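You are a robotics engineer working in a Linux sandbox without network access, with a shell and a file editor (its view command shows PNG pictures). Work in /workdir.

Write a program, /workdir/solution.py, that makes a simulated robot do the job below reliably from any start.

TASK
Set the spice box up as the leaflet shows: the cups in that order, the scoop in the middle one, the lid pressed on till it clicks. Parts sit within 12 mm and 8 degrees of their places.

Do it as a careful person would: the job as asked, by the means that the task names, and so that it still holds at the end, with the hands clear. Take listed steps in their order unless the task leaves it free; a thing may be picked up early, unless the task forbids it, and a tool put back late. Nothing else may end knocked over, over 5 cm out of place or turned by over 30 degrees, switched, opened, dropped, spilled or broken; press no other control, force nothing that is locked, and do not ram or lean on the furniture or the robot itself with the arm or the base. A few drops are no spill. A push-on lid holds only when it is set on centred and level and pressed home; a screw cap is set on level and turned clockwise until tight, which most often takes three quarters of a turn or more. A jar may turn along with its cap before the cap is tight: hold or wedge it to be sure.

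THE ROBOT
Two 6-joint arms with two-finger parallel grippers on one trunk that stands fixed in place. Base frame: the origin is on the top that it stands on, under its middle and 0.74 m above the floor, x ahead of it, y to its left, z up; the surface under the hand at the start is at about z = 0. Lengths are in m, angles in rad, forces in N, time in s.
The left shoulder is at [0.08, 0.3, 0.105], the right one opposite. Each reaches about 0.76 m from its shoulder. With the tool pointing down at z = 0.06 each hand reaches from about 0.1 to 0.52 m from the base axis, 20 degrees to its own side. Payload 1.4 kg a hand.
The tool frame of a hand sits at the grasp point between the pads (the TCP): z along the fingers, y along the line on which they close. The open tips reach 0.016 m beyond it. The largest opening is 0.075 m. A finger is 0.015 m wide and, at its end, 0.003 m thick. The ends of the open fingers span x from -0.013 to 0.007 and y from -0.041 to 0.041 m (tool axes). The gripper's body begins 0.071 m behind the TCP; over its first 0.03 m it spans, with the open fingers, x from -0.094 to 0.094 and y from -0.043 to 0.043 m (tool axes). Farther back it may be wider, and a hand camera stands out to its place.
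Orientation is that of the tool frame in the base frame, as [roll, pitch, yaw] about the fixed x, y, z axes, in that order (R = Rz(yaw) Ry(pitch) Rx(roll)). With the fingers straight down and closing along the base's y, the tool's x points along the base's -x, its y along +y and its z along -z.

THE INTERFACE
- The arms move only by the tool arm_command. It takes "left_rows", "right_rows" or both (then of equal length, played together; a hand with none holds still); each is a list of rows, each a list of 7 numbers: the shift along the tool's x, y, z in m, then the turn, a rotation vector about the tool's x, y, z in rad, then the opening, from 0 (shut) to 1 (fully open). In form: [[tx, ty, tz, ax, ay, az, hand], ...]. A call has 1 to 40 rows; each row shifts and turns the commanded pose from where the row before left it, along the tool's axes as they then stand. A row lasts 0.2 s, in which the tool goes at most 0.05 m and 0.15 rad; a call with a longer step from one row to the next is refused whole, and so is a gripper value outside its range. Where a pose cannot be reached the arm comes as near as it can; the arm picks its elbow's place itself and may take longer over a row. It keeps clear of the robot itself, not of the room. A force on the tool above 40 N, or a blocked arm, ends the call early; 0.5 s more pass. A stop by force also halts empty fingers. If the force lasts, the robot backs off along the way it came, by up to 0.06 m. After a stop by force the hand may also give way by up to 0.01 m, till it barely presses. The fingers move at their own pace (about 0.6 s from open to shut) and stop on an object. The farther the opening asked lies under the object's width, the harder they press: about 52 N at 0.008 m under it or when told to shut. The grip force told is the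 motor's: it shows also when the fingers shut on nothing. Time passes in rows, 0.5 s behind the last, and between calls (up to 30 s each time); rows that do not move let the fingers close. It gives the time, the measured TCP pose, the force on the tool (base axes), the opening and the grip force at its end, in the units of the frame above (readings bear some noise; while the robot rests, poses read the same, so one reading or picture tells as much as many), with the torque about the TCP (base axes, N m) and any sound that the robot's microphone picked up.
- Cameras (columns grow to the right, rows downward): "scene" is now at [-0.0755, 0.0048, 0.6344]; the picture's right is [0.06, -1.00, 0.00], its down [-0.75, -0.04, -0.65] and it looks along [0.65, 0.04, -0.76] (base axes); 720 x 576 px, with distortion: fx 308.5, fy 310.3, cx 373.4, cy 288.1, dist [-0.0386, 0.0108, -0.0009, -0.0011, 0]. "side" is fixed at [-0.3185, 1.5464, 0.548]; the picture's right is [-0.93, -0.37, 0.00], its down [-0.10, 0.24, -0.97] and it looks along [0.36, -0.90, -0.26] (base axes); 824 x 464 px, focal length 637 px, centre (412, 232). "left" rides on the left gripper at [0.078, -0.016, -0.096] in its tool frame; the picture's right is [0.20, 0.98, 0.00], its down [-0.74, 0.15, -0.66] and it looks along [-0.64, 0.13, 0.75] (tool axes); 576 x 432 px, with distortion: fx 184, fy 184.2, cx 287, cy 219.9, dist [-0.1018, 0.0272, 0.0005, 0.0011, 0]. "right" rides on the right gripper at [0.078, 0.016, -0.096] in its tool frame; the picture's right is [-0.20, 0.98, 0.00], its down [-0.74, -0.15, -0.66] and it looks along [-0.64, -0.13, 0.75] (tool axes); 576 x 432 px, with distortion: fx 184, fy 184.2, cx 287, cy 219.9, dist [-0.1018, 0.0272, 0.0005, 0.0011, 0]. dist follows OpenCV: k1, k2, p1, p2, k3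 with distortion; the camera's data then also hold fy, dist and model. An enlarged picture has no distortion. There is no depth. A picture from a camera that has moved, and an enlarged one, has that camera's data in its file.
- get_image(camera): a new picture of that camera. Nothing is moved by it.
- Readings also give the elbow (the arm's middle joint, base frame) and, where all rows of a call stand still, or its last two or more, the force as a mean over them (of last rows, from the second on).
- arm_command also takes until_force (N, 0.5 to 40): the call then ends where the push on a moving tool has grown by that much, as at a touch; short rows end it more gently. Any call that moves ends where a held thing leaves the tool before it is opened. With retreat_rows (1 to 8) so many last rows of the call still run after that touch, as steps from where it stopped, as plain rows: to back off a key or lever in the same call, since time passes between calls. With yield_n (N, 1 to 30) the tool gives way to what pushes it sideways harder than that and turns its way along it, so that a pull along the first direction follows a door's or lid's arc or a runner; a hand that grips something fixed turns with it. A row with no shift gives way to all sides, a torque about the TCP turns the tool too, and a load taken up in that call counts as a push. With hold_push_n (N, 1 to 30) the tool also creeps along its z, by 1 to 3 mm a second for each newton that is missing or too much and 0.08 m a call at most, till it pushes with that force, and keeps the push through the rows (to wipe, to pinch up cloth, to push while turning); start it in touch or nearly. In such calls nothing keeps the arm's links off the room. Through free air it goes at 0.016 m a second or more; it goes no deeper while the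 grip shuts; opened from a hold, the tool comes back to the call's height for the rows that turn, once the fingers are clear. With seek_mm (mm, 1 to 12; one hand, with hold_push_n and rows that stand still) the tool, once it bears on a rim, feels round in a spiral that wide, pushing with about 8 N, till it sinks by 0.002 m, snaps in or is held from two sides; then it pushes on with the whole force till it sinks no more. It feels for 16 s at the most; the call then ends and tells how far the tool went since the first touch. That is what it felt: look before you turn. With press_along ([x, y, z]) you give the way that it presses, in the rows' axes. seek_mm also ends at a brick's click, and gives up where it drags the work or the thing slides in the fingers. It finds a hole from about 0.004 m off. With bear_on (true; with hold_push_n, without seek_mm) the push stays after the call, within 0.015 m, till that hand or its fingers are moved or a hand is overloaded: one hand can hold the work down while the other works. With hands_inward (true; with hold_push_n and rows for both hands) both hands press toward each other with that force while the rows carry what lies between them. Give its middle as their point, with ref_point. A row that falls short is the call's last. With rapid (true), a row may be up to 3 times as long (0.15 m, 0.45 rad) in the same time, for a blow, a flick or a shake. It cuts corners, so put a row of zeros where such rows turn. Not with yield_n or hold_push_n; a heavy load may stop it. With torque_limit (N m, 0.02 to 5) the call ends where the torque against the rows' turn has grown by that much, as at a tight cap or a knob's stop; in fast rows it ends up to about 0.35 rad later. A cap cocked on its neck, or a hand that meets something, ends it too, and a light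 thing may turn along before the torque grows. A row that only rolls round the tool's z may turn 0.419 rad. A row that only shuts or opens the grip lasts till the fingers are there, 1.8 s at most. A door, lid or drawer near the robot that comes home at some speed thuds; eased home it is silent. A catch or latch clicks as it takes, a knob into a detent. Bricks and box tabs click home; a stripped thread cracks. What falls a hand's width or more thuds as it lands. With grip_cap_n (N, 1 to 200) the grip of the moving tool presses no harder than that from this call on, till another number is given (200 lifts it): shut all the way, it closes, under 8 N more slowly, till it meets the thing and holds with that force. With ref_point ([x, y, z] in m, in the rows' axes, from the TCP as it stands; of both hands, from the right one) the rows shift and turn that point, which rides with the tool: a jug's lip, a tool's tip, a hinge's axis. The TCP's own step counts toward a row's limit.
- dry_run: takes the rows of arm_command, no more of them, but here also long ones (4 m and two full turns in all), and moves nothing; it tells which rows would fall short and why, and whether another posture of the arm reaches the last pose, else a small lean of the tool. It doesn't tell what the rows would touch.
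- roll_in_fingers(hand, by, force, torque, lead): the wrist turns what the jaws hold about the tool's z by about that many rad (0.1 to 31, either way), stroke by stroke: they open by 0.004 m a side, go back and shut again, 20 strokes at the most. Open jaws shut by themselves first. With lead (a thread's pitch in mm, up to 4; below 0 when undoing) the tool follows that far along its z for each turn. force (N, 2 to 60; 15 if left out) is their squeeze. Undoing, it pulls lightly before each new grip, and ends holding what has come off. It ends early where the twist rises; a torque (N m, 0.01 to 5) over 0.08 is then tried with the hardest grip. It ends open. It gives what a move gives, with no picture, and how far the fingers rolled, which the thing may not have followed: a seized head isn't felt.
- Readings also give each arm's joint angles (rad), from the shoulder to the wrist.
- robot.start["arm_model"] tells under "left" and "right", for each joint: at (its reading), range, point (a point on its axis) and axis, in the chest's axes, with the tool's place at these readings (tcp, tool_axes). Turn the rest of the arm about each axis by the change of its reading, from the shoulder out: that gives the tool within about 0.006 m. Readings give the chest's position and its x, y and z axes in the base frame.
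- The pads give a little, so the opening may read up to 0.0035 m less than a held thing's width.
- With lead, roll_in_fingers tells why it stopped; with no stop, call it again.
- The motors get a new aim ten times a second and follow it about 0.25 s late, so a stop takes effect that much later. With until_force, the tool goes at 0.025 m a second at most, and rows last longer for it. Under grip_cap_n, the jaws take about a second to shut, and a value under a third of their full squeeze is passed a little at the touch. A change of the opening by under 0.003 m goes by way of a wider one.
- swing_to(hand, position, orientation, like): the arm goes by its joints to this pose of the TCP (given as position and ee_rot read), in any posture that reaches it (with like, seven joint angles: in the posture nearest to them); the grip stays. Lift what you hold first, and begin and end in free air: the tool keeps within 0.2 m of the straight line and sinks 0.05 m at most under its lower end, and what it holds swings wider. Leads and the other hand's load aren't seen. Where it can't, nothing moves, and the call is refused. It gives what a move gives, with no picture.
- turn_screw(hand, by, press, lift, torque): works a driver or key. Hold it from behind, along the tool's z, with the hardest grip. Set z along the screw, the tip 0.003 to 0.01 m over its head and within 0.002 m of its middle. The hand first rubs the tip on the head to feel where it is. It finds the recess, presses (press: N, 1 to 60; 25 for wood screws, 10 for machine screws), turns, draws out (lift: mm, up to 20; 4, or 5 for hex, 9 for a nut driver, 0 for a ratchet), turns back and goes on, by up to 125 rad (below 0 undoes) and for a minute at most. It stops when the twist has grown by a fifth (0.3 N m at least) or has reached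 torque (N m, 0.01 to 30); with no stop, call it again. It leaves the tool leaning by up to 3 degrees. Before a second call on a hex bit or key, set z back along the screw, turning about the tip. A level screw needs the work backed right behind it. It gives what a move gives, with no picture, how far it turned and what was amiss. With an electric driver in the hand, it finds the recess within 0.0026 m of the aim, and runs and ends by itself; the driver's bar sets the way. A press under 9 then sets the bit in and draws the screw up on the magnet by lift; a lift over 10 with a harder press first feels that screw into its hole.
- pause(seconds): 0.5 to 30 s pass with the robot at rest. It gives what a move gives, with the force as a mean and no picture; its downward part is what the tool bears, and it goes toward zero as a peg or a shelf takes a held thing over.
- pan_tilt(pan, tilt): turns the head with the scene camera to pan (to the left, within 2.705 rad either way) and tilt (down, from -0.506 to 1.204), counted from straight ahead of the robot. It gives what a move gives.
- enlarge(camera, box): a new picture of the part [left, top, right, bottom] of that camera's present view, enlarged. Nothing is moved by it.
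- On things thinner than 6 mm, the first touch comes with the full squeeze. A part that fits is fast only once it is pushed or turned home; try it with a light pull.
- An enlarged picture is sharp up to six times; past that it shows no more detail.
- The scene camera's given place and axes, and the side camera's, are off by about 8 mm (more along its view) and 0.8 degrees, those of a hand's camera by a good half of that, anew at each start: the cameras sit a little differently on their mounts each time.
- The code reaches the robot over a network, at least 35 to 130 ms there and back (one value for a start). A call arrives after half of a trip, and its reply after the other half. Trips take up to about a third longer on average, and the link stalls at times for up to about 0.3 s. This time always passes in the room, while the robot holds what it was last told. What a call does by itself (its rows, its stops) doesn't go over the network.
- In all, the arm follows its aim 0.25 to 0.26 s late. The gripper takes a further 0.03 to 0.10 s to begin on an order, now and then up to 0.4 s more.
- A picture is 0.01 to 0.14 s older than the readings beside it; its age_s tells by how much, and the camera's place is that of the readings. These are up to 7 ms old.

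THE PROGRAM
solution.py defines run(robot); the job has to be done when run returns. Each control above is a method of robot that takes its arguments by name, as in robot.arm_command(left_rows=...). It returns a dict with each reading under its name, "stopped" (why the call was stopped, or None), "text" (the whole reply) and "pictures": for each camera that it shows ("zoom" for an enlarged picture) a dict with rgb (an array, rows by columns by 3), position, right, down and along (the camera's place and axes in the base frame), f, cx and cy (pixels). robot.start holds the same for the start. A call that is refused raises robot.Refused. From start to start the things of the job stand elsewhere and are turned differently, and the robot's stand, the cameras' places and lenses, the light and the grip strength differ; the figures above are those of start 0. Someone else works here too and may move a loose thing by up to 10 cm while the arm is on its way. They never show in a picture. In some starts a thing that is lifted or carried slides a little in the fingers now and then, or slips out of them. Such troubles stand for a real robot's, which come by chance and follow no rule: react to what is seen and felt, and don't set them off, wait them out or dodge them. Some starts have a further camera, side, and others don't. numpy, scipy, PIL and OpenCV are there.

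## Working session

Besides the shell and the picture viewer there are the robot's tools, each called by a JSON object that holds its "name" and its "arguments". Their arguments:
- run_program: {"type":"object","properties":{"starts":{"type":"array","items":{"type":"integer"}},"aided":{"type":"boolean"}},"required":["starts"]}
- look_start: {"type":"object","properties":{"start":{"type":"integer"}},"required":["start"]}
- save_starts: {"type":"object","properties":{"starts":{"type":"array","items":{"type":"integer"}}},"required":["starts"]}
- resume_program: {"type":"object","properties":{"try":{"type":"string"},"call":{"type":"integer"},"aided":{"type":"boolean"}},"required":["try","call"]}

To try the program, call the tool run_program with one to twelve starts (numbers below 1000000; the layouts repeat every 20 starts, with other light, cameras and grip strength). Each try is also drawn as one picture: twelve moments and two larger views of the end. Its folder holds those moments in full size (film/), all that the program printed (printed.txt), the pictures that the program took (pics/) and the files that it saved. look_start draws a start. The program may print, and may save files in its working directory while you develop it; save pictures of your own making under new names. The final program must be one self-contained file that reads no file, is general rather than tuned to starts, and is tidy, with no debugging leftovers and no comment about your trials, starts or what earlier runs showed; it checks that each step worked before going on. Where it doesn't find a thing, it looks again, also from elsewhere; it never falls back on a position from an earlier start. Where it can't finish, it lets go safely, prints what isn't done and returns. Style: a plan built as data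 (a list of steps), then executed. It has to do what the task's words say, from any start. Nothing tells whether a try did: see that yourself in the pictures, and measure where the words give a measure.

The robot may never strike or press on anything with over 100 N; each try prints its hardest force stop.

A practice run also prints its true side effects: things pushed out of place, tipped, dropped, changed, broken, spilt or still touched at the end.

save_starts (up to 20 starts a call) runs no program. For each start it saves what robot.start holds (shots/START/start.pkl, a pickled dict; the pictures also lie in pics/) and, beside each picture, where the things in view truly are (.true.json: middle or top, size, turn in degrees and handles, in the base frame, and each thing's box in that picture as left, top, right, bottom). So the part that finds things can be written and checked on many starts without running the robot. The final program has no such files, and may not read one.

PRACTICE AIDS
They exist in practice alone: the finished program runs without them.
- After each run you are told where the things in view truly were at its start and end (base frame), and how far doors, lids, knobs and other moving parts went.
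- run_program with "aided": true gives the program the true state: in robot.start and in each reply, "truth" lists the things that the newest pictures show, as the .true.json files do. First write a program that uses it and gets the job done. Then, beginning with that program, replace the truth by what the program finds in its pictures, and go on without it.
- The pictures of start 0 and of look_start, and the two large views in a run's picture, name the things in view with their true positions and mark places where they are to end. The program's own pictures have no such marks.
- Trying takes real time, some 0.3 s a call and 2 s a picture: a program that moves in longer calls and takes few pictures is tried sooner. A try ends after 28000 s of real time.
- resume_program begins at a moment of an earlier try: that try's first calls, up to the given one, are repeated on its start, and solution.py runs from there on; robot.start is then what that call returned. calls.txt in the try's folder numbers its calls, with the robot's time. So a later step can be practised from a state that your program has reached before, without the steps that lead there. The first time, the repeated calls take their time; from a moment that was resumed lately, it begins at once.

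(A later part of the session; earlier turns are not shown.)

```bash
cd /workdir && cat src/b_view_solids.py src/c_arm.py
```

```text
def hoop(radius, z, count=40):
    """An upright circle, with tangents that run anticlockwise."""
    return circle(z * UP, UP, radius, count)


def stroke(a, b, count):
    return np.linspace(a, b, count + 2)[1:-1], np.tile(unit(np.subtract(b, a)), (count, 1))


def flanks(eye, radius, top, bottom, count):
    """The two straight edges of an upright cylinder."""
    spread = np.arccos(min(radius / max(length(eye[:2]), 1e-6), 1.0))
    return [stroke(*(radius * heading(bearing(eye) + side * spread) + z * UP for z in (top, bottom)[::side]), count)
            for side in (-1, 1)]


def passing(eye, points, z):
    """Where the lines of sight to the points pass a height."""
    return points + (eye - points) * (z - points[:, 2:]) / (eye[2] - points[:, 2:])


def radial(points):
    return np.linalg.norm(points[..., :2], axis=-1)


def only(curve, keep):
    return curve[0][keep], curve[1][keep]


def joined(curves):
    return tuple(np.vstack(part) for part in zip(*curves))


def scoop_edges(eye):
    """The edges of the scoop that show from a point.  Its x runs along the handle, its z out of the bowl."""
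    def in_sight(points):
        x, y, _ = passing(eye, points, 0.0).T
        return (x < 0) | (x > HANDLE_END) | (np.abs(y) > HANDLE_HALF + 0.0005)
    outer, foot = hoop(BOWL, 0.0), hoop(BOWL - BOWL_TAPER, -BOWL_FOOT)
    floor = hoop(BOWL - BOWL_WALL - BOWL_TAPER, -BOWL_DEPTH)
    curves = [hoop(BOWL - BOWL_WALL, 0.0), only(outer, in_sight(outer[0]))]
    if eye[2] > 0:
        curves.append(only(floor, radial(passing(eye, floor[0], 0.0)) < BOWL - 2 * BOWL_WALL))
        curves.append(only(foot, (((eye - foot[0]) * foot[0])[:, :2].sum(1) > 0) & in_sight(foot[0])
                           & (radial(passing(eye, foot[0], 0.0)) > BOWL + BOWL_WALL)))
    root, end, half = BOWL + BOWL_WALL, HANDLE_END - HANDLE_BEVEL, HANDLE_HALF - HANDLE_BEVEL
    corners = np.array([[root, -half, 0], [end, -half, 0], [end, half, 0], [root, half, 0]])
    for a, b, count in zip(corners, corners[1:], (16, 8, 16)):
        out = unit(np.cross(b - a, eye - a)) * np.sign(eye[2])
        edge = HANDLE_BEVEL * out - (HANDLE_BEVEL if out[2] > 0 else HANDLE_THICK - HANDLE_BEVEL) * UP
        curves.append(stroke(a + edge, b + edge, count))
    return joined(curves)


def knob_edges(eye):
    """The outline of the lid's knob from a point; its top is at the origin."""
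    top, upper = hoop(KNOB - KNOB_BEVEL, 0.0), hoop(KNOB, -KNOB_BEVEL)
    lower, neck = hoop(KNOB, -KNOB_HEAD), hoop(KNOB_NECK, -KNOB_HEIGHT)
    facing = [((eye - points) * points)[:, :2].sum(1) > 0 for points, _ in (upper, lower)]
    over = radial(passing(eye, top[0], -KNOB_BEVEL))
    curves = [only(top, (over > KNOB) & ~facing[0]), only(upper, (over < KNOB) & ~facing[0]),
              only(lower, facing[1] & (radial(passing(eye, lower[0], -KNOB_HEIGHT)) > KNOB_NECK + 0.001)),
              only(neck, facing[1] & (radial(passing(eye, neck[0], -KNOB_HEAD)) > KNOB + 0.0005))]
    return joined(curves + flanks(eye, KNOB, -KNOB_BEVEL, -KNOB_HEAD, 5))


def fit_solid(view, detector, edges, guess, spread, reaches):
    """Fits the edges of a rigid thing to a picture; spread is how far it may lie from the guess (m and rad)."""
    def moved(x):
        return guess.carrying(Solid(x[:3], turn(x[3:])))

    def model(x):
        pose = moved(x)
        return pose.at(points), tangents @ pose.axes.T

    x = np.zeros(6)
    for stage in (reaches, (1, 1)):
        points, tangents = edges(moved(x).own(view.place))
        x, seen = fit_curve(view, detector, model, x, spread, np.zeros(6), stage)
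    response = detector(*view.outline(*model(x)))
    return moved(x)._replace(seen=(seen * np.sqrt(np.clip(response / 25, 0, 1))).mean())


def slid(view, pose, shift):
    """A pose moved across the line of sight by so many pixels."""
    return pose._replace(centre=view.place + view.ray(view.pixel(pose.centre) + shift) * length(pose.centre - view.place))


def goldness(image):
    gold = (image[..., :2].min(-1) - image[..., 2]) / (image.max(-1) + 12)
    return np.clip((gold - 0.17) / 0.12, 0, 1)


def scoop_seeds(view, guess, search):
    """Poses in which the scoop would cover what is golden within search (m) of a point."""
    scale, slants = view.scale(guess), np.radians([-60, -40, -20, 0, 20, 40, 60])
    gold = blur(goldness(view.image), 0.0007 * scale)
    inside = np.vstack([hoop(0.009, 0.0, 10)[0], hoop(0.004, 0.0, 4)[0],
                        stroke([BOWL, 0, 0], [HANDLE_END, 0, 0], 8)[0]])
    outside = np.vstack([only(hoop(BOWL + 0.003, 0.0, 14), hoop(1, 0, 14)[0][:, 0] < 0.7)[0], [[HANDLE_END + 0.003, 0, 0]]]
                        + [stroke([0.016, y, 0], [HANDLE_END, y, 0], 4)[0] for y in (-0.0075, 0.0075)])
    cells = guess + np.array([[x, y, 0] for x in ticks(search, 0.002) for y in ticks(search, 0.002)])
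    bowls = sample(blur(gold, 0.005 * scale), view.pixel(cells))
    cells = cells[bowls >= 0.75 * bowls.max()]
    cells = cells[::len(cells) // 150 + 1]
    attitudes = Rotation.from_euler("ZYX", list(itertools.product(ticks(np.pi, 0.17)[1:], slants[1:-1], slants))).as_matrix()
    points = np.einsum("aij,pj->api", attitudes, np.vstack([inside, outside]))
    values = np.array([sample(gold, view.pixel(cell + points)) for cell in cells])
    scores = values[..., :len(inside)].mean(-1) - values[..., len(inside):].mean(-1)
    scores += 0.05 * attitudes[:, 2, 2] - (attitudes[:, :, 2] @ unit(view.place - guess) < 0.2)
    seeds = np.hstack([cells[scores.argmax(0)], 0.012 * attitudes[:, :, 2], 0.012 * attitudes[:, :, 0]])
    level = np.where(attitudes[:, 2, 2] > 0.99, scores.max(0), -np.inf)
    chosen = peaks(seeds, scores.max(0), 0.005, 16) + peaks(seeds, level, 0.001, 4)
    return [Solid(seeds[i, :3], attitudes[i]) for i in chosen]


def find_scoop(view, guess, search, slant):
    """Looks for the scoop within search (m) and slant (rad) of a guess."""
    scale = view.scale(guess.centre)
    detector = Edges(view.image, max(0.0006 * scale, 1.8))

    def best_of(starts, reaches):
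        fits = [fit_solid(view, detector, scoop_edges, start, [0.01] * 3 + [0.3] * 3, reaches) for start in starts]
        return max((fit if fit.normal @ guess.normal > np.cos(slant + 0.1) and fit.normal @ (view.place - fit.centre) > 0
                    else fit._replace(seen=0.0) for fit in fits), key=lambda fit: fit.seen)

    points, tangents = scoop_edges(guess.own(view.place))
    outline = view.outline(guess.at(points), tangents @ guess.axes.T)
    starts = [slid(view, guess, best_shift(Edges(view.image, 0.002 * scale), *outline, search * scale)[0])]
    starts += scoop_seeds(view, guess.centre, search) if slant > 0.5 else [guess]
    best = best_of([start._replace(centre=start.centre + far * (start.centre - view.place))
                    for start in starts for far in (-0.07, -0.035, 0.0, 0.05)], (4, 3, 2, 1))
    for _ in range(4):
        sight = best.centre - view.place
        mirrored = (np.eye(3) - 2 * np.outer(unit(sight), unit(sight))) @ best.axes * [1, 1, -1]
        nudges = [np.zeros(3)] + [0.2 * sign * axis for sign in (-1, 1) for axis in np.eye(3)[:2]]
        starts = [Solid(best.centre + far * sight, axes @ turn(nudge))
                  for far in (-0.13, -0.07, 0, 0.07) for nudge in nudges for axes in (best.axes, mirrored)]
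        starts += [best._replace(axes=best.axes @ turn(angle * UP)) for angle in ticks(0.4, 0.05)]
        better = best_of(starts, (2, 1.5, 1))
        if better.seen <= best.seen:
            break
        best = better
    return best


def find_knob(view, guess, search, slant):
    """Looks for the lid's dark knob within search (m) and slant (rad) of a guess."""
    scale = view.scale(guess.centre)
    detector = Steps(60 * np.log(view.image.sum(-1) + 30), max(0.0006 * scale, 1.8))
    rough = Steps(detector.image, 0.002 * scale)
    points, tangents = knob_edges(guess.own(view.place))
    fits = []
    for far in (-0.1, 0, 0.1):
        start = guess._replace(centre=guess.centre + far * (guess.centre - view.place))
        shift, _ = best_shift(rough, *view.outline(start.at(points), tangents @ guess.axes.T), search * scale)
        fits.append(fit_solid(view, detector, knob_edges, slid(view, start, shift), [0.01] * 3 + [slant, slant, 1e-6],
                              (5, 4, 3, 2, 1)))
    return max(fits, key=lambda fit: fit.seen)


def find_cup(view, guess, search, slant):
    return find_ring(view, guess, CUP_RIM, search, 0.7 * search, slant)

# ---------------------------------------------------------------- the arms

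class Chain:
    """The kinematics of one arm."""
    JOINTS = [0, 1, 3, 4, 5, 6]

    def __init__(self, model, chest):
        self.home = np.array(model["at"])[self.JOINTS]
        self.limits = np.array(model["range"])[self.JOINTS] + [0.025, -0.025]
        self.limits[2, 0] = 0.45
        self.points = np.array(model["point"])[self.JOINTS] + chest
        self.spins = unit(np.array(model["axis"])[self.JOINTS])
        self.tool = np.array(model["tcp"]) + chest, proper(np.array(model["tool_axes"]).T)
        self.foot = at_height(self.points[0], 0.0)

    def forward(self, joints):
        axes, shift = np.eye(3), np.zeros(3)
        spins, points = np.empty((6, 3)), np.empty((6, 3))
        for i in range(6):
            spins[i], points[i] = axes @ self.spins[i], axes @ self.points[i] + shift
            step = turn(spins[i] * (joints[i] - self.home[i]))
            axes, shift = step @ axes, step @ (shift - points[i]) + points[i]
        place = axes @ self.tool[0] + shift
        return place, axes @ self.tool[1], np.vstack([np.cross(spins, place - points).T, spins.T])

    def solve(self, place, axes):
        """The joints for the nearest pose that the arm reaches; the attitude gives way before the place."""
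        azimuth = bearing(place - self.foot)
        joints = self.home.copy()
        joints[0] = azimuth * self.spins[0, 2]
        joints[5] = wrap(attitude_angles(axes)[0] - azimuth) * self.spins[5, 2]
        joints = np.clip(joints, *self.limits.T)
        weights = np.array([1, 1, 1, 0.02, 0.02, 0.02])
        for _ in range(40):
            here, held, slopes = self.forward(joints)
            miss = np.r_[place - here, cv2.Rodrigues(axes @ held.T)[0].ravel()] * weights
            slopes = slopes * weights[:, None]
            for _ in range(3):
                step = np.linalg.solve(slopes.T @ slopes + 2e-6 * np.eye(6), slopes.T @ miss)
                stuck = np.abs(np.clip(joints + step, *self.limits.T) - joints) < 1e-9
                if not slopes[:, stuck].any():
                    break
                slopes[:, stuck] = 0
            if np.abs(step).max() < 2e-4:
                break
            joints = np.clip(joints + step * min(1, 0.4 / np.abs(step).max()), *self.limits.T)
        return joints

    def nearest(self, place, axes):
        return self.forward(self.solve(place, axes))[:2]

    def shortfall(self, place, axes):
        """By how much (rad) the attitude must give way; a place out of reach counts as much more."""
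        here, held = self.nearest(place, axes)
        return length(turn_vector(held @ axes.T)) + 30 * length(here - place)

    def influence(self, joints):
        """How the arm's errors shift and turn the tool: each joint's offset, the sag of three, and what is left."""
        here, home = (np.hstack([slopes, slopes[:, 1:4] * slopes[2, 1:4]])
                      for slopes in (self.forward(joints)[2], self.forward(self.home)[2]))
        here[:3] -= home[:3]
        return np.hstack([here, np.eye(6)[:, :5]])


def finger_edges(gap):
    """The outer edges and tips of both fingers as the hand's camera sees them, in tool axes."""
    lines = [([7, 1.9, 10.8], [7, 5.9, -12.9], 12), ([7, 5.9, -13.9], [7, 16.0, -38.7], 10),
             ([7, 0.2, 12.3], [7, 1.0, 12.3], 4)]
    points, tangents = [], []
    for side, (a, b, count) in itertools.product((-1, 1), lines):
        points.append((np.linspace(a, b, count) * 1e-3 + [0, gap / 2, 0]) * [1, side, 1])
        tangents.append(np.tile(unit(np.subtract(b, a)) * [side, 1, side], (count, 1)))
    return np.vstack(points), np.vstack(tangents)


class Arm:
    """One arm with its gripper and its camera.

    The readings are off by centimetres and degrees.  A Kalman filter learns their errors from
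    the rims that the camera measures: tool is its pose in the room's frame, aim in that of the readings.
    """
    ERRORS = np.array([0.015, 0.03, 0.03, 0.05, 0.03, 0.03] + [0.05] * 3 + [0.01, 0.01, 0.003] + [0.005] * 2)
    DRIFT = np.array([0.0] * 9 + [0.001] * 3 + [0.008] * 2)

    def __init__(self, robot, side):
        self.robot, self.side = robot, side
        self.chain = Chain(robot.start["arm_model"][side], np.array(robot.start["chest position"]))
        self.foot = self.chain.foot
        self.errors, self.doubt, self.levelled = np.zeros(len(self.ERRORS)), np.diag(self.ERRORS ** 2), False
        self.note(robot.start)
        self.aim = place, axes = self.read_pose
        self.opening, self.sounds = 1.0, ""
        self.lens = robot.start["pictures"][side]
        seen = View(self.lens)
        self.eye = axes.T @ (seen.place - place), axes.T @ seen.axes

    def note(self, reading):
        self.reading, self.gap = reading, reading[self.side + "_grip_width"]
        self.force = np.array(reading[self.side + "_ft_force"])
        self.joints = np.array(reading[self.side + "_joint angles"])[Chain.JOINTS]
        self.read_pose = place, axes = (np.array(reading[self.side + "_position"]),
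                                        Rotation.from_euler("xyz", reading[self.side + "_ee_rot"]).as_matrix())
        error = self.chain.influence(self.joints) @ self.errors
        self.tool = Solid(place + error[:3], turn(error[3:]) @ axes)

    def as_read(self, place, axes):
        """What the readings show when the tool is at a pose."""
        read = place, axes
        for _ in range(2):
            error = self.chain.influence(self.chain.solve(*read)) @ self.errors
            read = place - error[:3], turn(-error[3:]) @ axes
        return read

    def learn(self, found, known):
        """Learns from a level thing that was just measured, and whose place is known.  Gives it as it lies then."""
        seen, miss = self.tool.relative(found), known - found.centre
        slopes = self.chain.influence(self.joints)
        slopes = np.vstack([slopes[:3] + np.cross(slopes[3:].T, found.centre - self.tool.centre).T, slopes[3:5]])
        self.doubt = self.doubt + np.diag(self.DRIFT ** 2)
        across = max(0.004, 0.3 * length(miss[:2]))
        noise = np.diag(np.array([across, across, 0.002, 0.002, 0.002]) ** 2)
        gain = self.doubt @ slopes.T @ np.linalg.inv(slopes @ self.doubt @ slopes.T + noise)
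        self.errors = self.errors + gain @ np.r_[miss, np.cross(found.normal, UP)[:2]]
        self.doubt = self.doubt - gain @ slopes @ self.doubt
        self.levelled = True
        self.note(self.reading)
        return self.tool.carrying(seen)

    def rows(self, poses):
        rows, start = [], self.aim
        for place, axes in poses:
            rows.append([*(start[1].T @ (place - start[0])), *turn_vector(start[1].T @ axes), self.opening])
            start = place, axes
        return [[float(value) for value in row] for row in rows]

    def command(self, rows, **options):
        self.note(self.robot.arm_command(**{self.side + "_rows": rows}, **options))
        self.sounds += str(self.reading.get("heard", ""))
        stopped = self.reading["stopped"]
        if stopped:
            self.aim = self.read_pose
        return stopped

    def follow(self, poses, pace, **options):
        """Moves the aim through the poses, by pace (m) a row at most, and lets the links come to rest.

        Gives the reason if it was stopped.
        """
        steps, last = [], self.aim
        for place, axes in (self.chain.nearest(*pose) for pose in poses):
            swing = turn_vector(axes @ last[1].T)
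            count = int(max(length(place - last[0]) / pace, length(swing) / 0.14)) + 1
            steps += [(last[0] + (place - last[0]) * k / count, turn(swing * k / count) @ last[1])
                      for k in range(1, count + 1)]
            last = place, axes
        steps += [last] * SETTLING_ROWS
        for first in range(0, len(steps), 40):
            batch = steps[first:first + 40]
            stopped = self.command(self.rows(batch), **options)
            if stopped:
                return stopped
            self.aim = batch[-1]
            if length(self.aim[0] - self.read_pose[0]) > 0.03:
                self.aim = self.read_pose
                return "the arm fell short"
        return None

    def shift(self, vector, pace=0.015, **options):
        return self.follow([(self.aim[0] + vector, self.aim[1])], pace, **options)

    def corrected(self, point, goal, axes):
        """The aim that brings a point of the tool to its goal, if the arm trails it as it does now."""
        wanted, (place, held) = self.as_read(goal - axes @ point, axes), self.read_pose
        place, axes = self.aim[0] + wanted[0] - place, wanted[1] @ held.T @ self.aim[1]
        reached = self.chain.nearest(place, axes)[1]
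        return place + (axes - reached) @ point, reached

    def approach(self, point, goal, axes):
        """Brings a point of the tool to its goal with a run-up, so that friction and play always lie the same way."""
        aim = self.corrected(point, goal, axes)
        joints = self.chain.solve(*aim)
        way = np.ones(6)
        way[1:4] = np.sign(np.linalg.solve(self.chain.forward(joints)[2], [0, 0, -1, 0, 0, 0]))[1:4]
        before = self.chain.forward(joints - way * RUN_UP)[:2]
        return self.follow([before, before, aim], 0.012)

    def lower(self, point, goal, axes):
        """Lowers a point of the tool to its goal, or till it bears on something.  Gives by how much it stays short."""
        short = (self.tool.at(point) - goal)[2]
        for _ in range(3):
            before = short
            stopped = self.follow([self.corrected(point, goal, axes)], 0.012, until_force=TOUCH)
            short = (self.tool.at(point) - goal)[2]
            if short < 0.0015 or before - short < 0.002 or stopped and "force" not in stopped:
                break
        return short

    def arc(self, start, end):
        """Poses from start to end that swing round the arm's foot, but no farther ahead than the two."""
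        def polar(place, axes):
            out = place - self.foot
            yaw, tilt, lean = attitude_angles(axes)
            return np.array([bearing(out), length(out[:2]), out[2], wrap(yaw - bearing(out)), tilt, lean])
        a, b = polar(*start), polar(*end)
        change = b - a
        way = length([change[0] * max(a[1], b[1]), change[1], change[2]])
        count = int(max(way / 0.03, length([change[0] + change[3], change[4], change[5]]) / 0.125)) + 1
        ahead = max(start[0][0], end[0][0], self.foot[0] + 0.27) - self.foot[0]
        poses = []
        for azimuth, radius, z, roll, tilt, lean in np.linspace(a, b, count + 1)[1:]:
            radius = min(radius, ahead / max(np.cos(azimuth), 1e-3))
            poses.append((self.foot + heading(azimuth) * radius + z * UP, attitude(azimuth + roll, tilt, lean)))
        return poses

    def route(self, place, axes):
        """The way to a pose: out of the far side and away from the foot first, into them last."""
        def gate(place, axes):
            out = at_height(place - self.foot, 0.0)
            share = min(1.0, (OPEN_GROUND - self.foot[0]) / max(out[0], 1e-3))
            return place + out * (max(share, 0.2 / length(out)) - 1), axes
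        end = self.as_read(place, axes)
        stops = [self.aim, end]
        if abs(bearing(place - self.foot) - bearing(self.aim[0] - self.foot)) > 0.15:
            stops[1:1] = gate(*self.aim), gate(*end)
        return [pose for a, b in zip(stops, stops[1:]) for pose in self.arc(a, b)]

    def travel(self, place, axes, pace=0.04):
        return self.follow(self.route(place, axes), pace)

    def is_clear(self, place, axes):
        """Whether the arm can go down to a pose without meeting the robot."""
        poses = self.route(at_height(place, CARRY_HEIGHT), axes)[::-3][::-1] + [self.as_read(place, axes)]
        rows = self.rows([self.chain.nearest(*pose) for pose in poses])
        report = self.robot.dry_run(**{self.side + "_rows": rows}).get(self.side + " hand would fall short", "")
        return str(len(rows)) not in re.findall(r"\d+", report.split("(")[0])

    def set_gap(self, gap, **options):
        self.opening = float(np.clip(gap / FULL_GAP, 0, 1))
        return self.command([[0, 0, 0, 0, 0, 0, self.opening]], **options)

    def press(self):
        """Pushes down step by step till something snaps or the push is as hard as it may be, and eases off again."""
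        start = self.aim
        for _ in range(12):
            if "snap" in self.sounds or self.force[2] > PRESS or self.shift(-0.002 * UP):
                break
            log("    press", self.force, self.tool.centre * 1000, "true", in_tin("lid"))
        self.follow([start], 0.012)
        return "snap" in self.sounds

    def placed(self, picture):
        return View(picture, self.tool.at(self.eye[0]), self.tool.axes @ self.eye[1])

    def enlarge(self, box):
        return self.robot.enlarge(camera=self.side, box=box)["pictures"]["zoom"]

    def look(self, centre, radius):
        """A picture from the hand that shows a level disc."""
        return self.placed(self.enlarge(box_around(self.placed(self.lens), circle(centre, UP, radius)[0], 4)))

    def calibrate(self):
        """Finds where the camera sits against the fingers, from their outline open and shut."""
        views, edges = [], []
        box = box_around(self.placed(self.lens), self.tool.at(finger_edges(FULL_GAP)[0]), 14)
        for gap in (0.0, FULL_GAP):
            self.set_gap(gap)
            views.append(View(self.enlarge(box), *self.eye))
            edges.append(finger_edges(self.gap))
        view = views[1]
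        detector = Steps(np.linalg.norm(view.image - views[0].image, axis=2), 3.0)
        points, tangents = (np.vstack(part) for part in zip(*edges))
        trials = []
        for far in np.arange(-0.015, 0.0151, 0.003):
            along = far * unit(-view.place)
            shift, score = best_shift(detector, *view.outline(points + along, tangents), 45)
            moved = view.place + view.ray(view.pixel(along) + shift) * length(along - view.place)
            trials.append((score, np.r_[moved, 0, 0, 0]))
        x, seen = fit_curve(view, detector, lambda x: (points @ turn(x[3:]).T + x[:3], tangents),
                            max(trials, key=lambda t: t[0])[1], [0.01] * 3 + [0.005] * 3)
        log("calibrate", self.side, x * 1000, seen.mean())
        if seen.mean() > 0.6:
            self.eye = turn(-x[3:]) @ (self.eye[0] - x[:3]), turn(-x[3:]) @ self.eye[1]
        return seen.mean() > 0.6


def box_around(view, points, margin):
    """A box in the picture, of the picture's own shape, that holds the points."""
    pixels = view.pixel(points)
    low, high = pixels.min(0) - margin, pixels.max(0) + margin
    size = view.size * np.clip(max((high - low) / view.size), 0.12, 1.0)
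    corner = np.clip((low + high - size) / 2, 0, view.size - size)
    return [int(value) for value in (*corner, *(corner + size))]
```

```bash
cd /workdir && cat src/d_plan.py src/e_survey.py
```

```text
# ---------------------------------------------------------------- choosing grips

# A way to hold a thing: the point of it that comes between the pads, and how far under that the fingertips go; the
# way that the hand faces, from the thing's x (None if it is round); where along the fingertips it is held; its width.
Grip = namedtuple("Grip", "cost point depth facing slide width opening")
# A kind of thing: how to measure it, the share of its edges that must show, its size, and the ways to hold it.
Kind = namedtuple("Kind", "find least radius height squeeze grips")
# An upright cylinder that the hand must keep off; with a bore it is a wall.
Obstacle = namedtuple("Obstacle", "top radius bore", defaults=(0.0,))
# How a hand stands to take or leave a thing.
Stance = namedtuple("Stance", "cost arm grip tilt yaw")

CUP_GRIPS = [Grip(cost, (0, 0, 0), 0.012, None, slide, 0.055, opening)
             for cost, slide, opening in ((0, 0, 0.072), (0.4, -0.004, 0.072), (0.4, 0.004, 0.072), (2, 0, 0.06))]
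CUP = Kind(find_cup, 0.5, CUP_RADIUS, CUP_HEIGHT, 25, CUP_GRIPS)
HANDLE_GRIPS = [Grip(0, (0.02, 0, 0), 0.006, facing, 0, 0.0075, 0.016) for facing in (np.pi, 0)]
BOWL_GRIPS = [Grip(1 + 100 * abs(slide), (0, 0, 0), 0.006, facing, slide, 0.024, 0.032)
              for facing in np.radians([180, 0, 45, -45, 135, -135]) for slide in (0, -0.004, 0.004)]
LENGTH_GRIPS = [Grip(1, (0.01, 0, 0), 0.006, facing, 0, 0.044, 0.054) for facing in (np.pi / 2, -np.pi / 2)]
SCOOP = Kind(find_scoop, 0.5, HANDLE_END, SCOOP_HEIGHT, 15, HANDLE_GRIPS + BOWL_GRIPS + LENGTH_GRIPS)
LID = Kind(find_knob, 0.5, KNOB, LID_HEIGHT, 50, [Grip(0, (0, 0, 0), 0.017, None, 0, 0.032, 0.055)])
KINDS = dict(dict.fromkeys(CUPS, CUP), scoop=SCOOP, lid=LID)

TILTS = sorted(np.radians([-15, -8, 0, 8, 14, 20, 25, 30, 35, 40]), key=lambda tilt: abs(tilt - 0.33))
YAWS = np.radians(np.arange(-180, 180, 10))
HAND_BODY = np.array([[x, y, z] for x, z in ((0.094, -0.078), (0.06, -0.09), (0.007, -0.071), (-0.094, -0.071))
                      for y in np.linspace(-0.042, 0.042, 5)])
WORST, NEAR_ROBOT = 14, 0.19


def finger_points(gap):
    points = [[x, gap / 2 + max(0.003, 0.0014 + 0.16 * up, 0.4 * up - 0.006), FINGERTIP[2] - up]
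              for up in (0, 0.003, 0.006, 0.009, 0.012, 0.016, 0.02, 0.026, 0.035, 0.05)
              for x in np.linspace(-0.007 - up, 0.007, 7)]
    return np.vstack([points, np.multiply(points, [1, -1, 1])])


def clearance(points, obstacles):
    """The least distance of any of the points from the obstacles."""
    if not obstacles:
        return np.inf
    tops, radii, bores = map(np.array, zip(*obstacles))
    offsets = points[:, None] - tops
    out = radial(offsets)
    return np.maximum(np.maximum(out - radii, bores - out), offsets[..., 2]).min()


def from_robot(point, arm):
    """How far a point is from the head's post or the nearer arm's foot."""
    return min(radial(point - arm.foot * mirror) for mirror in ([0, 0, 0], [1, 1, 1], [1, -1, 1]))


def grip_tip(grip):
    return FINGERTIP + [grip.slide, 0, 0]


def grip_point(pose, grip):
    return pose.at(np.array(grip.point)) - grip.depth * UP


class Site:
    """A thing's pose at which a hand is to take or leave it with one grip."""

    def __init__(self, pose, grip, gap, obstacles, arms, cost):
        self.point, self.grip, self.fingers = grip_point(pose, grip), grip, finger_points(gap)
        self.yaws = YAWS if grip.facing is None else [pose.yaw + grip.facing]
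        self.obstacles = [obstacle for obstacle in obstacles if radial(obstacle.top - self.point) < obstacle.radius + 0.15]
        self.arms = [arm for arm in arms if radial(self.point - arm.foot) < 0.63]
        self.cost, self.queues = cost, {}
        if grip in BOWL_GRIPS:
            self.obstacles += [Obstacle(pose.at(np.array([x, 0, 0])), HANDLE_HALF - 0.002) for x in (0.016, 0.02, 0.024)]
        if grip.facing is not None:
            self.cost += (np.arcsin(pose.axes[2] @ heading(grip.facing + np.pi / 2)) / 0.25) ** 2

    def twist(self, arm, place, axes):
        """What it costs that the wrist is rolled."""
        roll = abs(wrap(attitude_angles(axes)[0] - bearing(self.point - arm.foot)))
        return 0.3 * roll ** 2 + (max(roll - 1.8, 0) / 0.08) ** 2

    def crowding(self, arm, place, axes):
        """What it costs that fingers and hand come near other things, or near the arm's own foot."""
        body = place + HAND_BODY @ axes.T
        room = min(clearance(body, self.obstacles), body[:, 2].min() - 0.004)
        own = radial(np.vstack([body, place]) - arm.foot).min()
        return ((max(0.004 - clearance(place + self.fingers @ axes.T, self.obstacles), 0) / 0.002) ** 2
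                + (max(0.022 - room, 0) / 0.006) ** 2 + (max(0.09 - own, 0) / 0.03) ** 2)

    def strain(self, arm, place, axes):
        """What it costs that the arm comes near the end of its reach."""
        out = heading(bearing(place - arm.foot))
        place, axes = arm.as_read(place + 0.008 * out, turn(0.05 * np.cross(UP, out)) @ axes)
        return sum((arm.chain.shortfall(place + rise * UP, axes) / allowed) ** 2 for rise, allowed in ((0, 0.02), (0.065, 0.04)))

    def blocking(self, arm, place, axes):
        nearer = place - 0.004 * heading(bearing(place - arm.foot)) - 0.006 * UP
        return np.inf if from_robot(self.point, arm) < NEAR_ROBOT and not arm.is_clear(nearer, axes) else 0.0

    def stance(self, arm, tilt, limit):
        """The least costly way for an arm to stand here with this tilt, if it costs less than limit."""
        costs = self.twist, self.crowding, self.strain, self.blocking
        queue = self.queues.setdefault((arm, tilt), [(self.cost, 0, yaw) for yaw in self.yaws])
        while arm in self.arms and queue[0][0] < limit:
            cost, stage, yaw = queue[0]
            if stage == len(costs):
                return Stance(cost, arm, self.grip, tilt, yaw)
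            axes = attitude(yaw, tilt)
            cost += costs[stage](arm, self.point - axes @ grip_tip(self.grip), axes)
            heapq.heapreplace(queue, (cost, stage + 1, yaw))
        return None


def best_carry(sources, targets, limit=WORST):
    """The best stance in which to take a thing, with the cost of the whole carry.

    Sources and targets map grips to sites.  Arm and tilt stay the same, so that the thing stays upright.
    """
    best = None
    for tilt, grip in itertools.product(TILTS, [grip for grip in sources if grip in targets]):
        cost = grip.cost + ((tilt - 0.3) / 0.35) ** 2 + (max(tilt - 0.45, 0) / 0.11) ** 2
        for arm in sources[grip].arms:
            start = sources[grip].stance(arm, tilt, limit - cost)
            end = start and targets[grip].stance(arm, tilt, limit - cost - start.cost)
            if end:
                limit = cost + start.cost + end.cost
                best = start._replace(cost=limit)
    return best

# ---------------------------------------------------------------- looking over the table

CELL = 0.001
TABLE = np.stack(np.meshgrid(np.arange(0.0, 0.7, CELL), np.arange(-0.76, 0.7, CELL), [0.0], indexing="ij"), -1)[:, :, 0]
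TILES = [[left, top, left + 0.4, top + 0.4] for left in (0.0, 0.3, 0.6) for top in (0.2, 0.52)]


def from_above(views, images, z):
    """The images laid on a level plane; where several show a cell, the one that has it nearest its middle."""
    plan, best = None, np.zeros(TABLE.shape[:2])
    for view, image in zip(views, images):
        coarse = view.pixel(TABLE[::10, ::10] + [4.5 * CELL, 4.5 * CELL, z]).astype(np.float32)
        pixels = cv2.resize(coarse, None, fx=10, fy=10, interpolation=cv2.INTER_LINEAR)
        inset = np.minimum(pixels, view.size - 1 - pixels).min(-1)
        part = sample(image, pixels)
        plan = np.zeros_like(part) if plan is None else plan
        plan[inset > best], best = part[inset > best], np.maximum(best, inset)
    return plan


def shifted(plan, vector):
    matrix = np.array([[1, 0, -vector[1] / CELL], [0, 1, -vector[0] / CELL]])
    return cv2.warpAffine(plan, matrix, plan.shape[::-1], borderMode=cv2.BORDER_REPLICATE)


def best_cells(scores, z, apart, count):
    """The places of the highest peaks of a plan."""
    tops = scores == cv2.dilate(scores, np.ones((15, 15)))
    tops &= scores > 0
    points = TABLE[tops] + z * UP
    return [points[i] for i in peaks(points, scores[tops], apart, count)] if tops.any() else []


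def ring_scores(whiteness, radius):
    """How well a thin bright ring fits around each cell."""
    scores = np.zeros_like(whiteness)
    for way in map(heading, np.arange(24) * np.pi / 24):
        line = whiteness - np.maximum(shifted(whiteness, 0.003 * way), shifted(whiteness, -0.003 * way))
        line = blur(np.sqrt(np.clip(line, 0, 20)), 30 * radius)
        scores += shifted(line, radius * way) + shifted(line, -radius * way)
    return scores / 48


def spice_colour(view, top):
    """The colour of what a cup holds."""
    points = top + np.vstack([hoop(radius, -SPICE_DEPTH, 24)[0] for radius in (0.005, 0.01, 0.015, 0.02)])
    in_sight = radial(passing(view.place, points, top[2]) - top) < 0.021
    return np.median(sample(view.image, view.pixel(points[in_sight])), 0)


def spot_scores(plan, inner, outer):
    """By how much each cell stands out from its surroundings on nearly all sides."""
    plan = blur(plan, inner / CELL)
    around = np.sort([shifted(plan, outer * heading(angle)) for angle in np.arange(8) * np.pi / 4], 0)
    return plan - around[-2]


def colour_code(colour):
    red, green, blue = np.log(np.add(colour, 4.0))
    return np.array([red - green, blue - green, 0.35 * green])


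class Survey:
    """One look over the table with the head's camera."""

    def __init__(self, robot):
        self.robot = robot
        self.whole = View(robot.get_image(camera="scene")["pictures"]["scene"])
        self.tiles = [self.enlarge([int(value) for value in np.tile(self.whole.size, 2) * tile]) for tile in TILES]
        self.whiteness = self.plan(lambda image: image.min(2), TIN_HEIGHT - 0.004)

    def enlarge(self, box):
        return View(self.robot.enlarge(camera="scene", box=box)["pictures"]["zoom"])

    def zoom(self, centre, radius):
        return self.enlarge(box_around(self.whole, circle(centre, UP, radius)[0], 4))

    def tile(self, point):
        return max(self.tiles, key=lambda view: np.minimum(view.pixel(point), view.size - view.pixel(point)).min())

    def plan(self, measure, z):
        return from_above(self.tiles, [measure(view.image) for view in self.tiles], z)

    def rim(self, point, radius, sure):
        """The rim at a point, from a closer look if there is a doubt."""
        found = find_ring(self.tile(point), Solid(point), radius, 0.003, 0.0, 0.01, trust=0.003)
        if 0.45 < found.seen < sure:
            found = find_ring(self.zoom(point, radius + 0.02), Solid(point), radius, 0.003, 0.0, 0.01, trust=0.003)
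        return self.lowered(found, point[2]).upright()

    def lowered(self, found, z):
        """A pose moved along the line of sight to the height that it is known to have."""
        return found._replace(centre=passing(self.whole.place, found.centre[None], z)[0])

    def tin(self):
        for point in best_cells(ring_scores(self.whiteness, TIN_RIM), TIN_HEIGHT, 0.03, 3):
            found = self.rim(point, TIN_RIM, 0.8)
            if found.seen > 0.55:
                return {"tin": found}
        return {}

    def cups(self, names):
        """The cups that show, told apart by their colours."""
        points = best_cells(ring_scores(self.whiteness, CUP_RIM), CUP_HEIGHT + TRAY_FLOOR / 2, 0.045, len(names) + 3)
        rims = [rim for rim in (self.rim(point, CUP_RIM, 0.9) for point in points) if rim.seen > 0.62]
        costs = np.array([[length(colour_code(spice_colour(self.whole, rim.centre)) - colour_code(COLOURS[name]))
                           + 0.6 * (1 - rim.seen) for rim in rims] + [0.5] * len(names) for name in names])
        log("  survey cups", np.array([r.seen for r in rims]), np.array([costs[i, j] for i, j in zip(*linear_sum_assignment(costs))]))
        return {names[i]: rims[j] for i, j in zip(*linear_sum_assignment(costs)) if j < len(rims)}

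    def lid(self):
        z = TRAY_FLOOR + LID_HEIGHT
        darkness = self.plan(lambda image: -np.log(image.max(2) + 10), z - 0.011)
        fits = [find_knob(self.tile(point), Solid(point), 0.025, 0.02)
                for point in best_cells(spot_scores(darkness, 0.006, 0.04), z, 0.04, 14)]
        for fit in sorted(fits, key=lambda fit: -fit.seen)[:3]:
            found = find_knob(self.zoom(fit.centre, 0.05), self.lowered(fit, z), 0.01, 0.05)
            log("  survey lid", fit.seen, found.seen, found.centre)
            if found.seen > 0.68 and abs(found.centre[2] - z) < 0.07:
                return {"lid": self.lowered(found, z).upright()}
        return {}

    def scoop(self, cups):
        z = SCOOP_HEIGHT + TRAY_FLOOR / 2
        scores = spot_scores(self.plan(goldness, z), 0.005, 0.03)
        points = [point for point in best_cells(scores * (scores > 0.3), z, 0.04, 8)
                  if all(radial(passing(self.whole.place, point[None], cup[2]) - cup)[0] > CUP_RADIUS for cup in cups)]
        for point in points[:4]:
            found = find_scoop(self.zoom(point, 0.05), Solid(point), 0.02, 1.3)
            log("  survey scoop", found.seen, found.centre)
            if found.seen > 0.58:
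                return {"scoop": self.lowered(found, z)}
        return {}

    def tray_rim(self, point):
        """Points along the top of a blue or teal tray's rim, where it passes near a point."""
        tint = self.plan(lambda image: (image[..., 1:].mean(2) - image[..., 0]) / (image.max(2) + 12), 0.008)
        away = radial(TABLE - point)
        tint = blur(tint, 1) * (away < 0.075)
        patches = cv2.findContours(np.uint8(tint > max(0.25, 0.65 * tint.max())), cv2.RETR_EXTERNAL, cv2.CHAIN_APPROX_SIMPLE)
        tray = np.zeros(away.shape, np.uint8)
        for patch in patches[0]:
            if cv2.contourArea(patch) * CELL ** 2 > 0.001:
                cv2.fillConvexPoly(tray, cv2.convexHull(patch), 1)
        inset = cv2.distanceTransform(tray, cv2.DIST_L2, 5) * CELL
        return TABLE[(np.abs(inset - TRAY_RIM / 2) < CELL / 2) & (away < 0.055)][::2] + TRAY_HEIGHT * UP

    def bare_spots(self):
        """Places with nothing but the table top around them."""
        plan = self.plan(lambda image: np.log(image + 10), 0.0)
        lightness, hues = plan.mean(2), blur(plan - plan.mean(2, keepdims=True), 3)
        inside = (np.abs(TABLE[..., 0] - 0.27) < 0.16) & (np.abs(TABLE[..., 1]) < 0.32)
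        edges = np.abs(blur(lightness, 1.5) - blur(lightness, 4)) > 0.035
        odd = np.linalg.norm(hues - np.median(hues[:250][inside[:250]], 0), axis=2) > 0.12
        room = cv2.distanceTransform(np.uint8(~edges & ~odd), cv2.DIST_L2, 5) * CELL * inside
        points, room = TABLE[::10, ::10].reshape(-1, 3), room[::10, ::10].ravel()
        return [points[i] for i in peaks(points, np.where(room > 0.045, room, -np.inf), 0.04, 30)]
```

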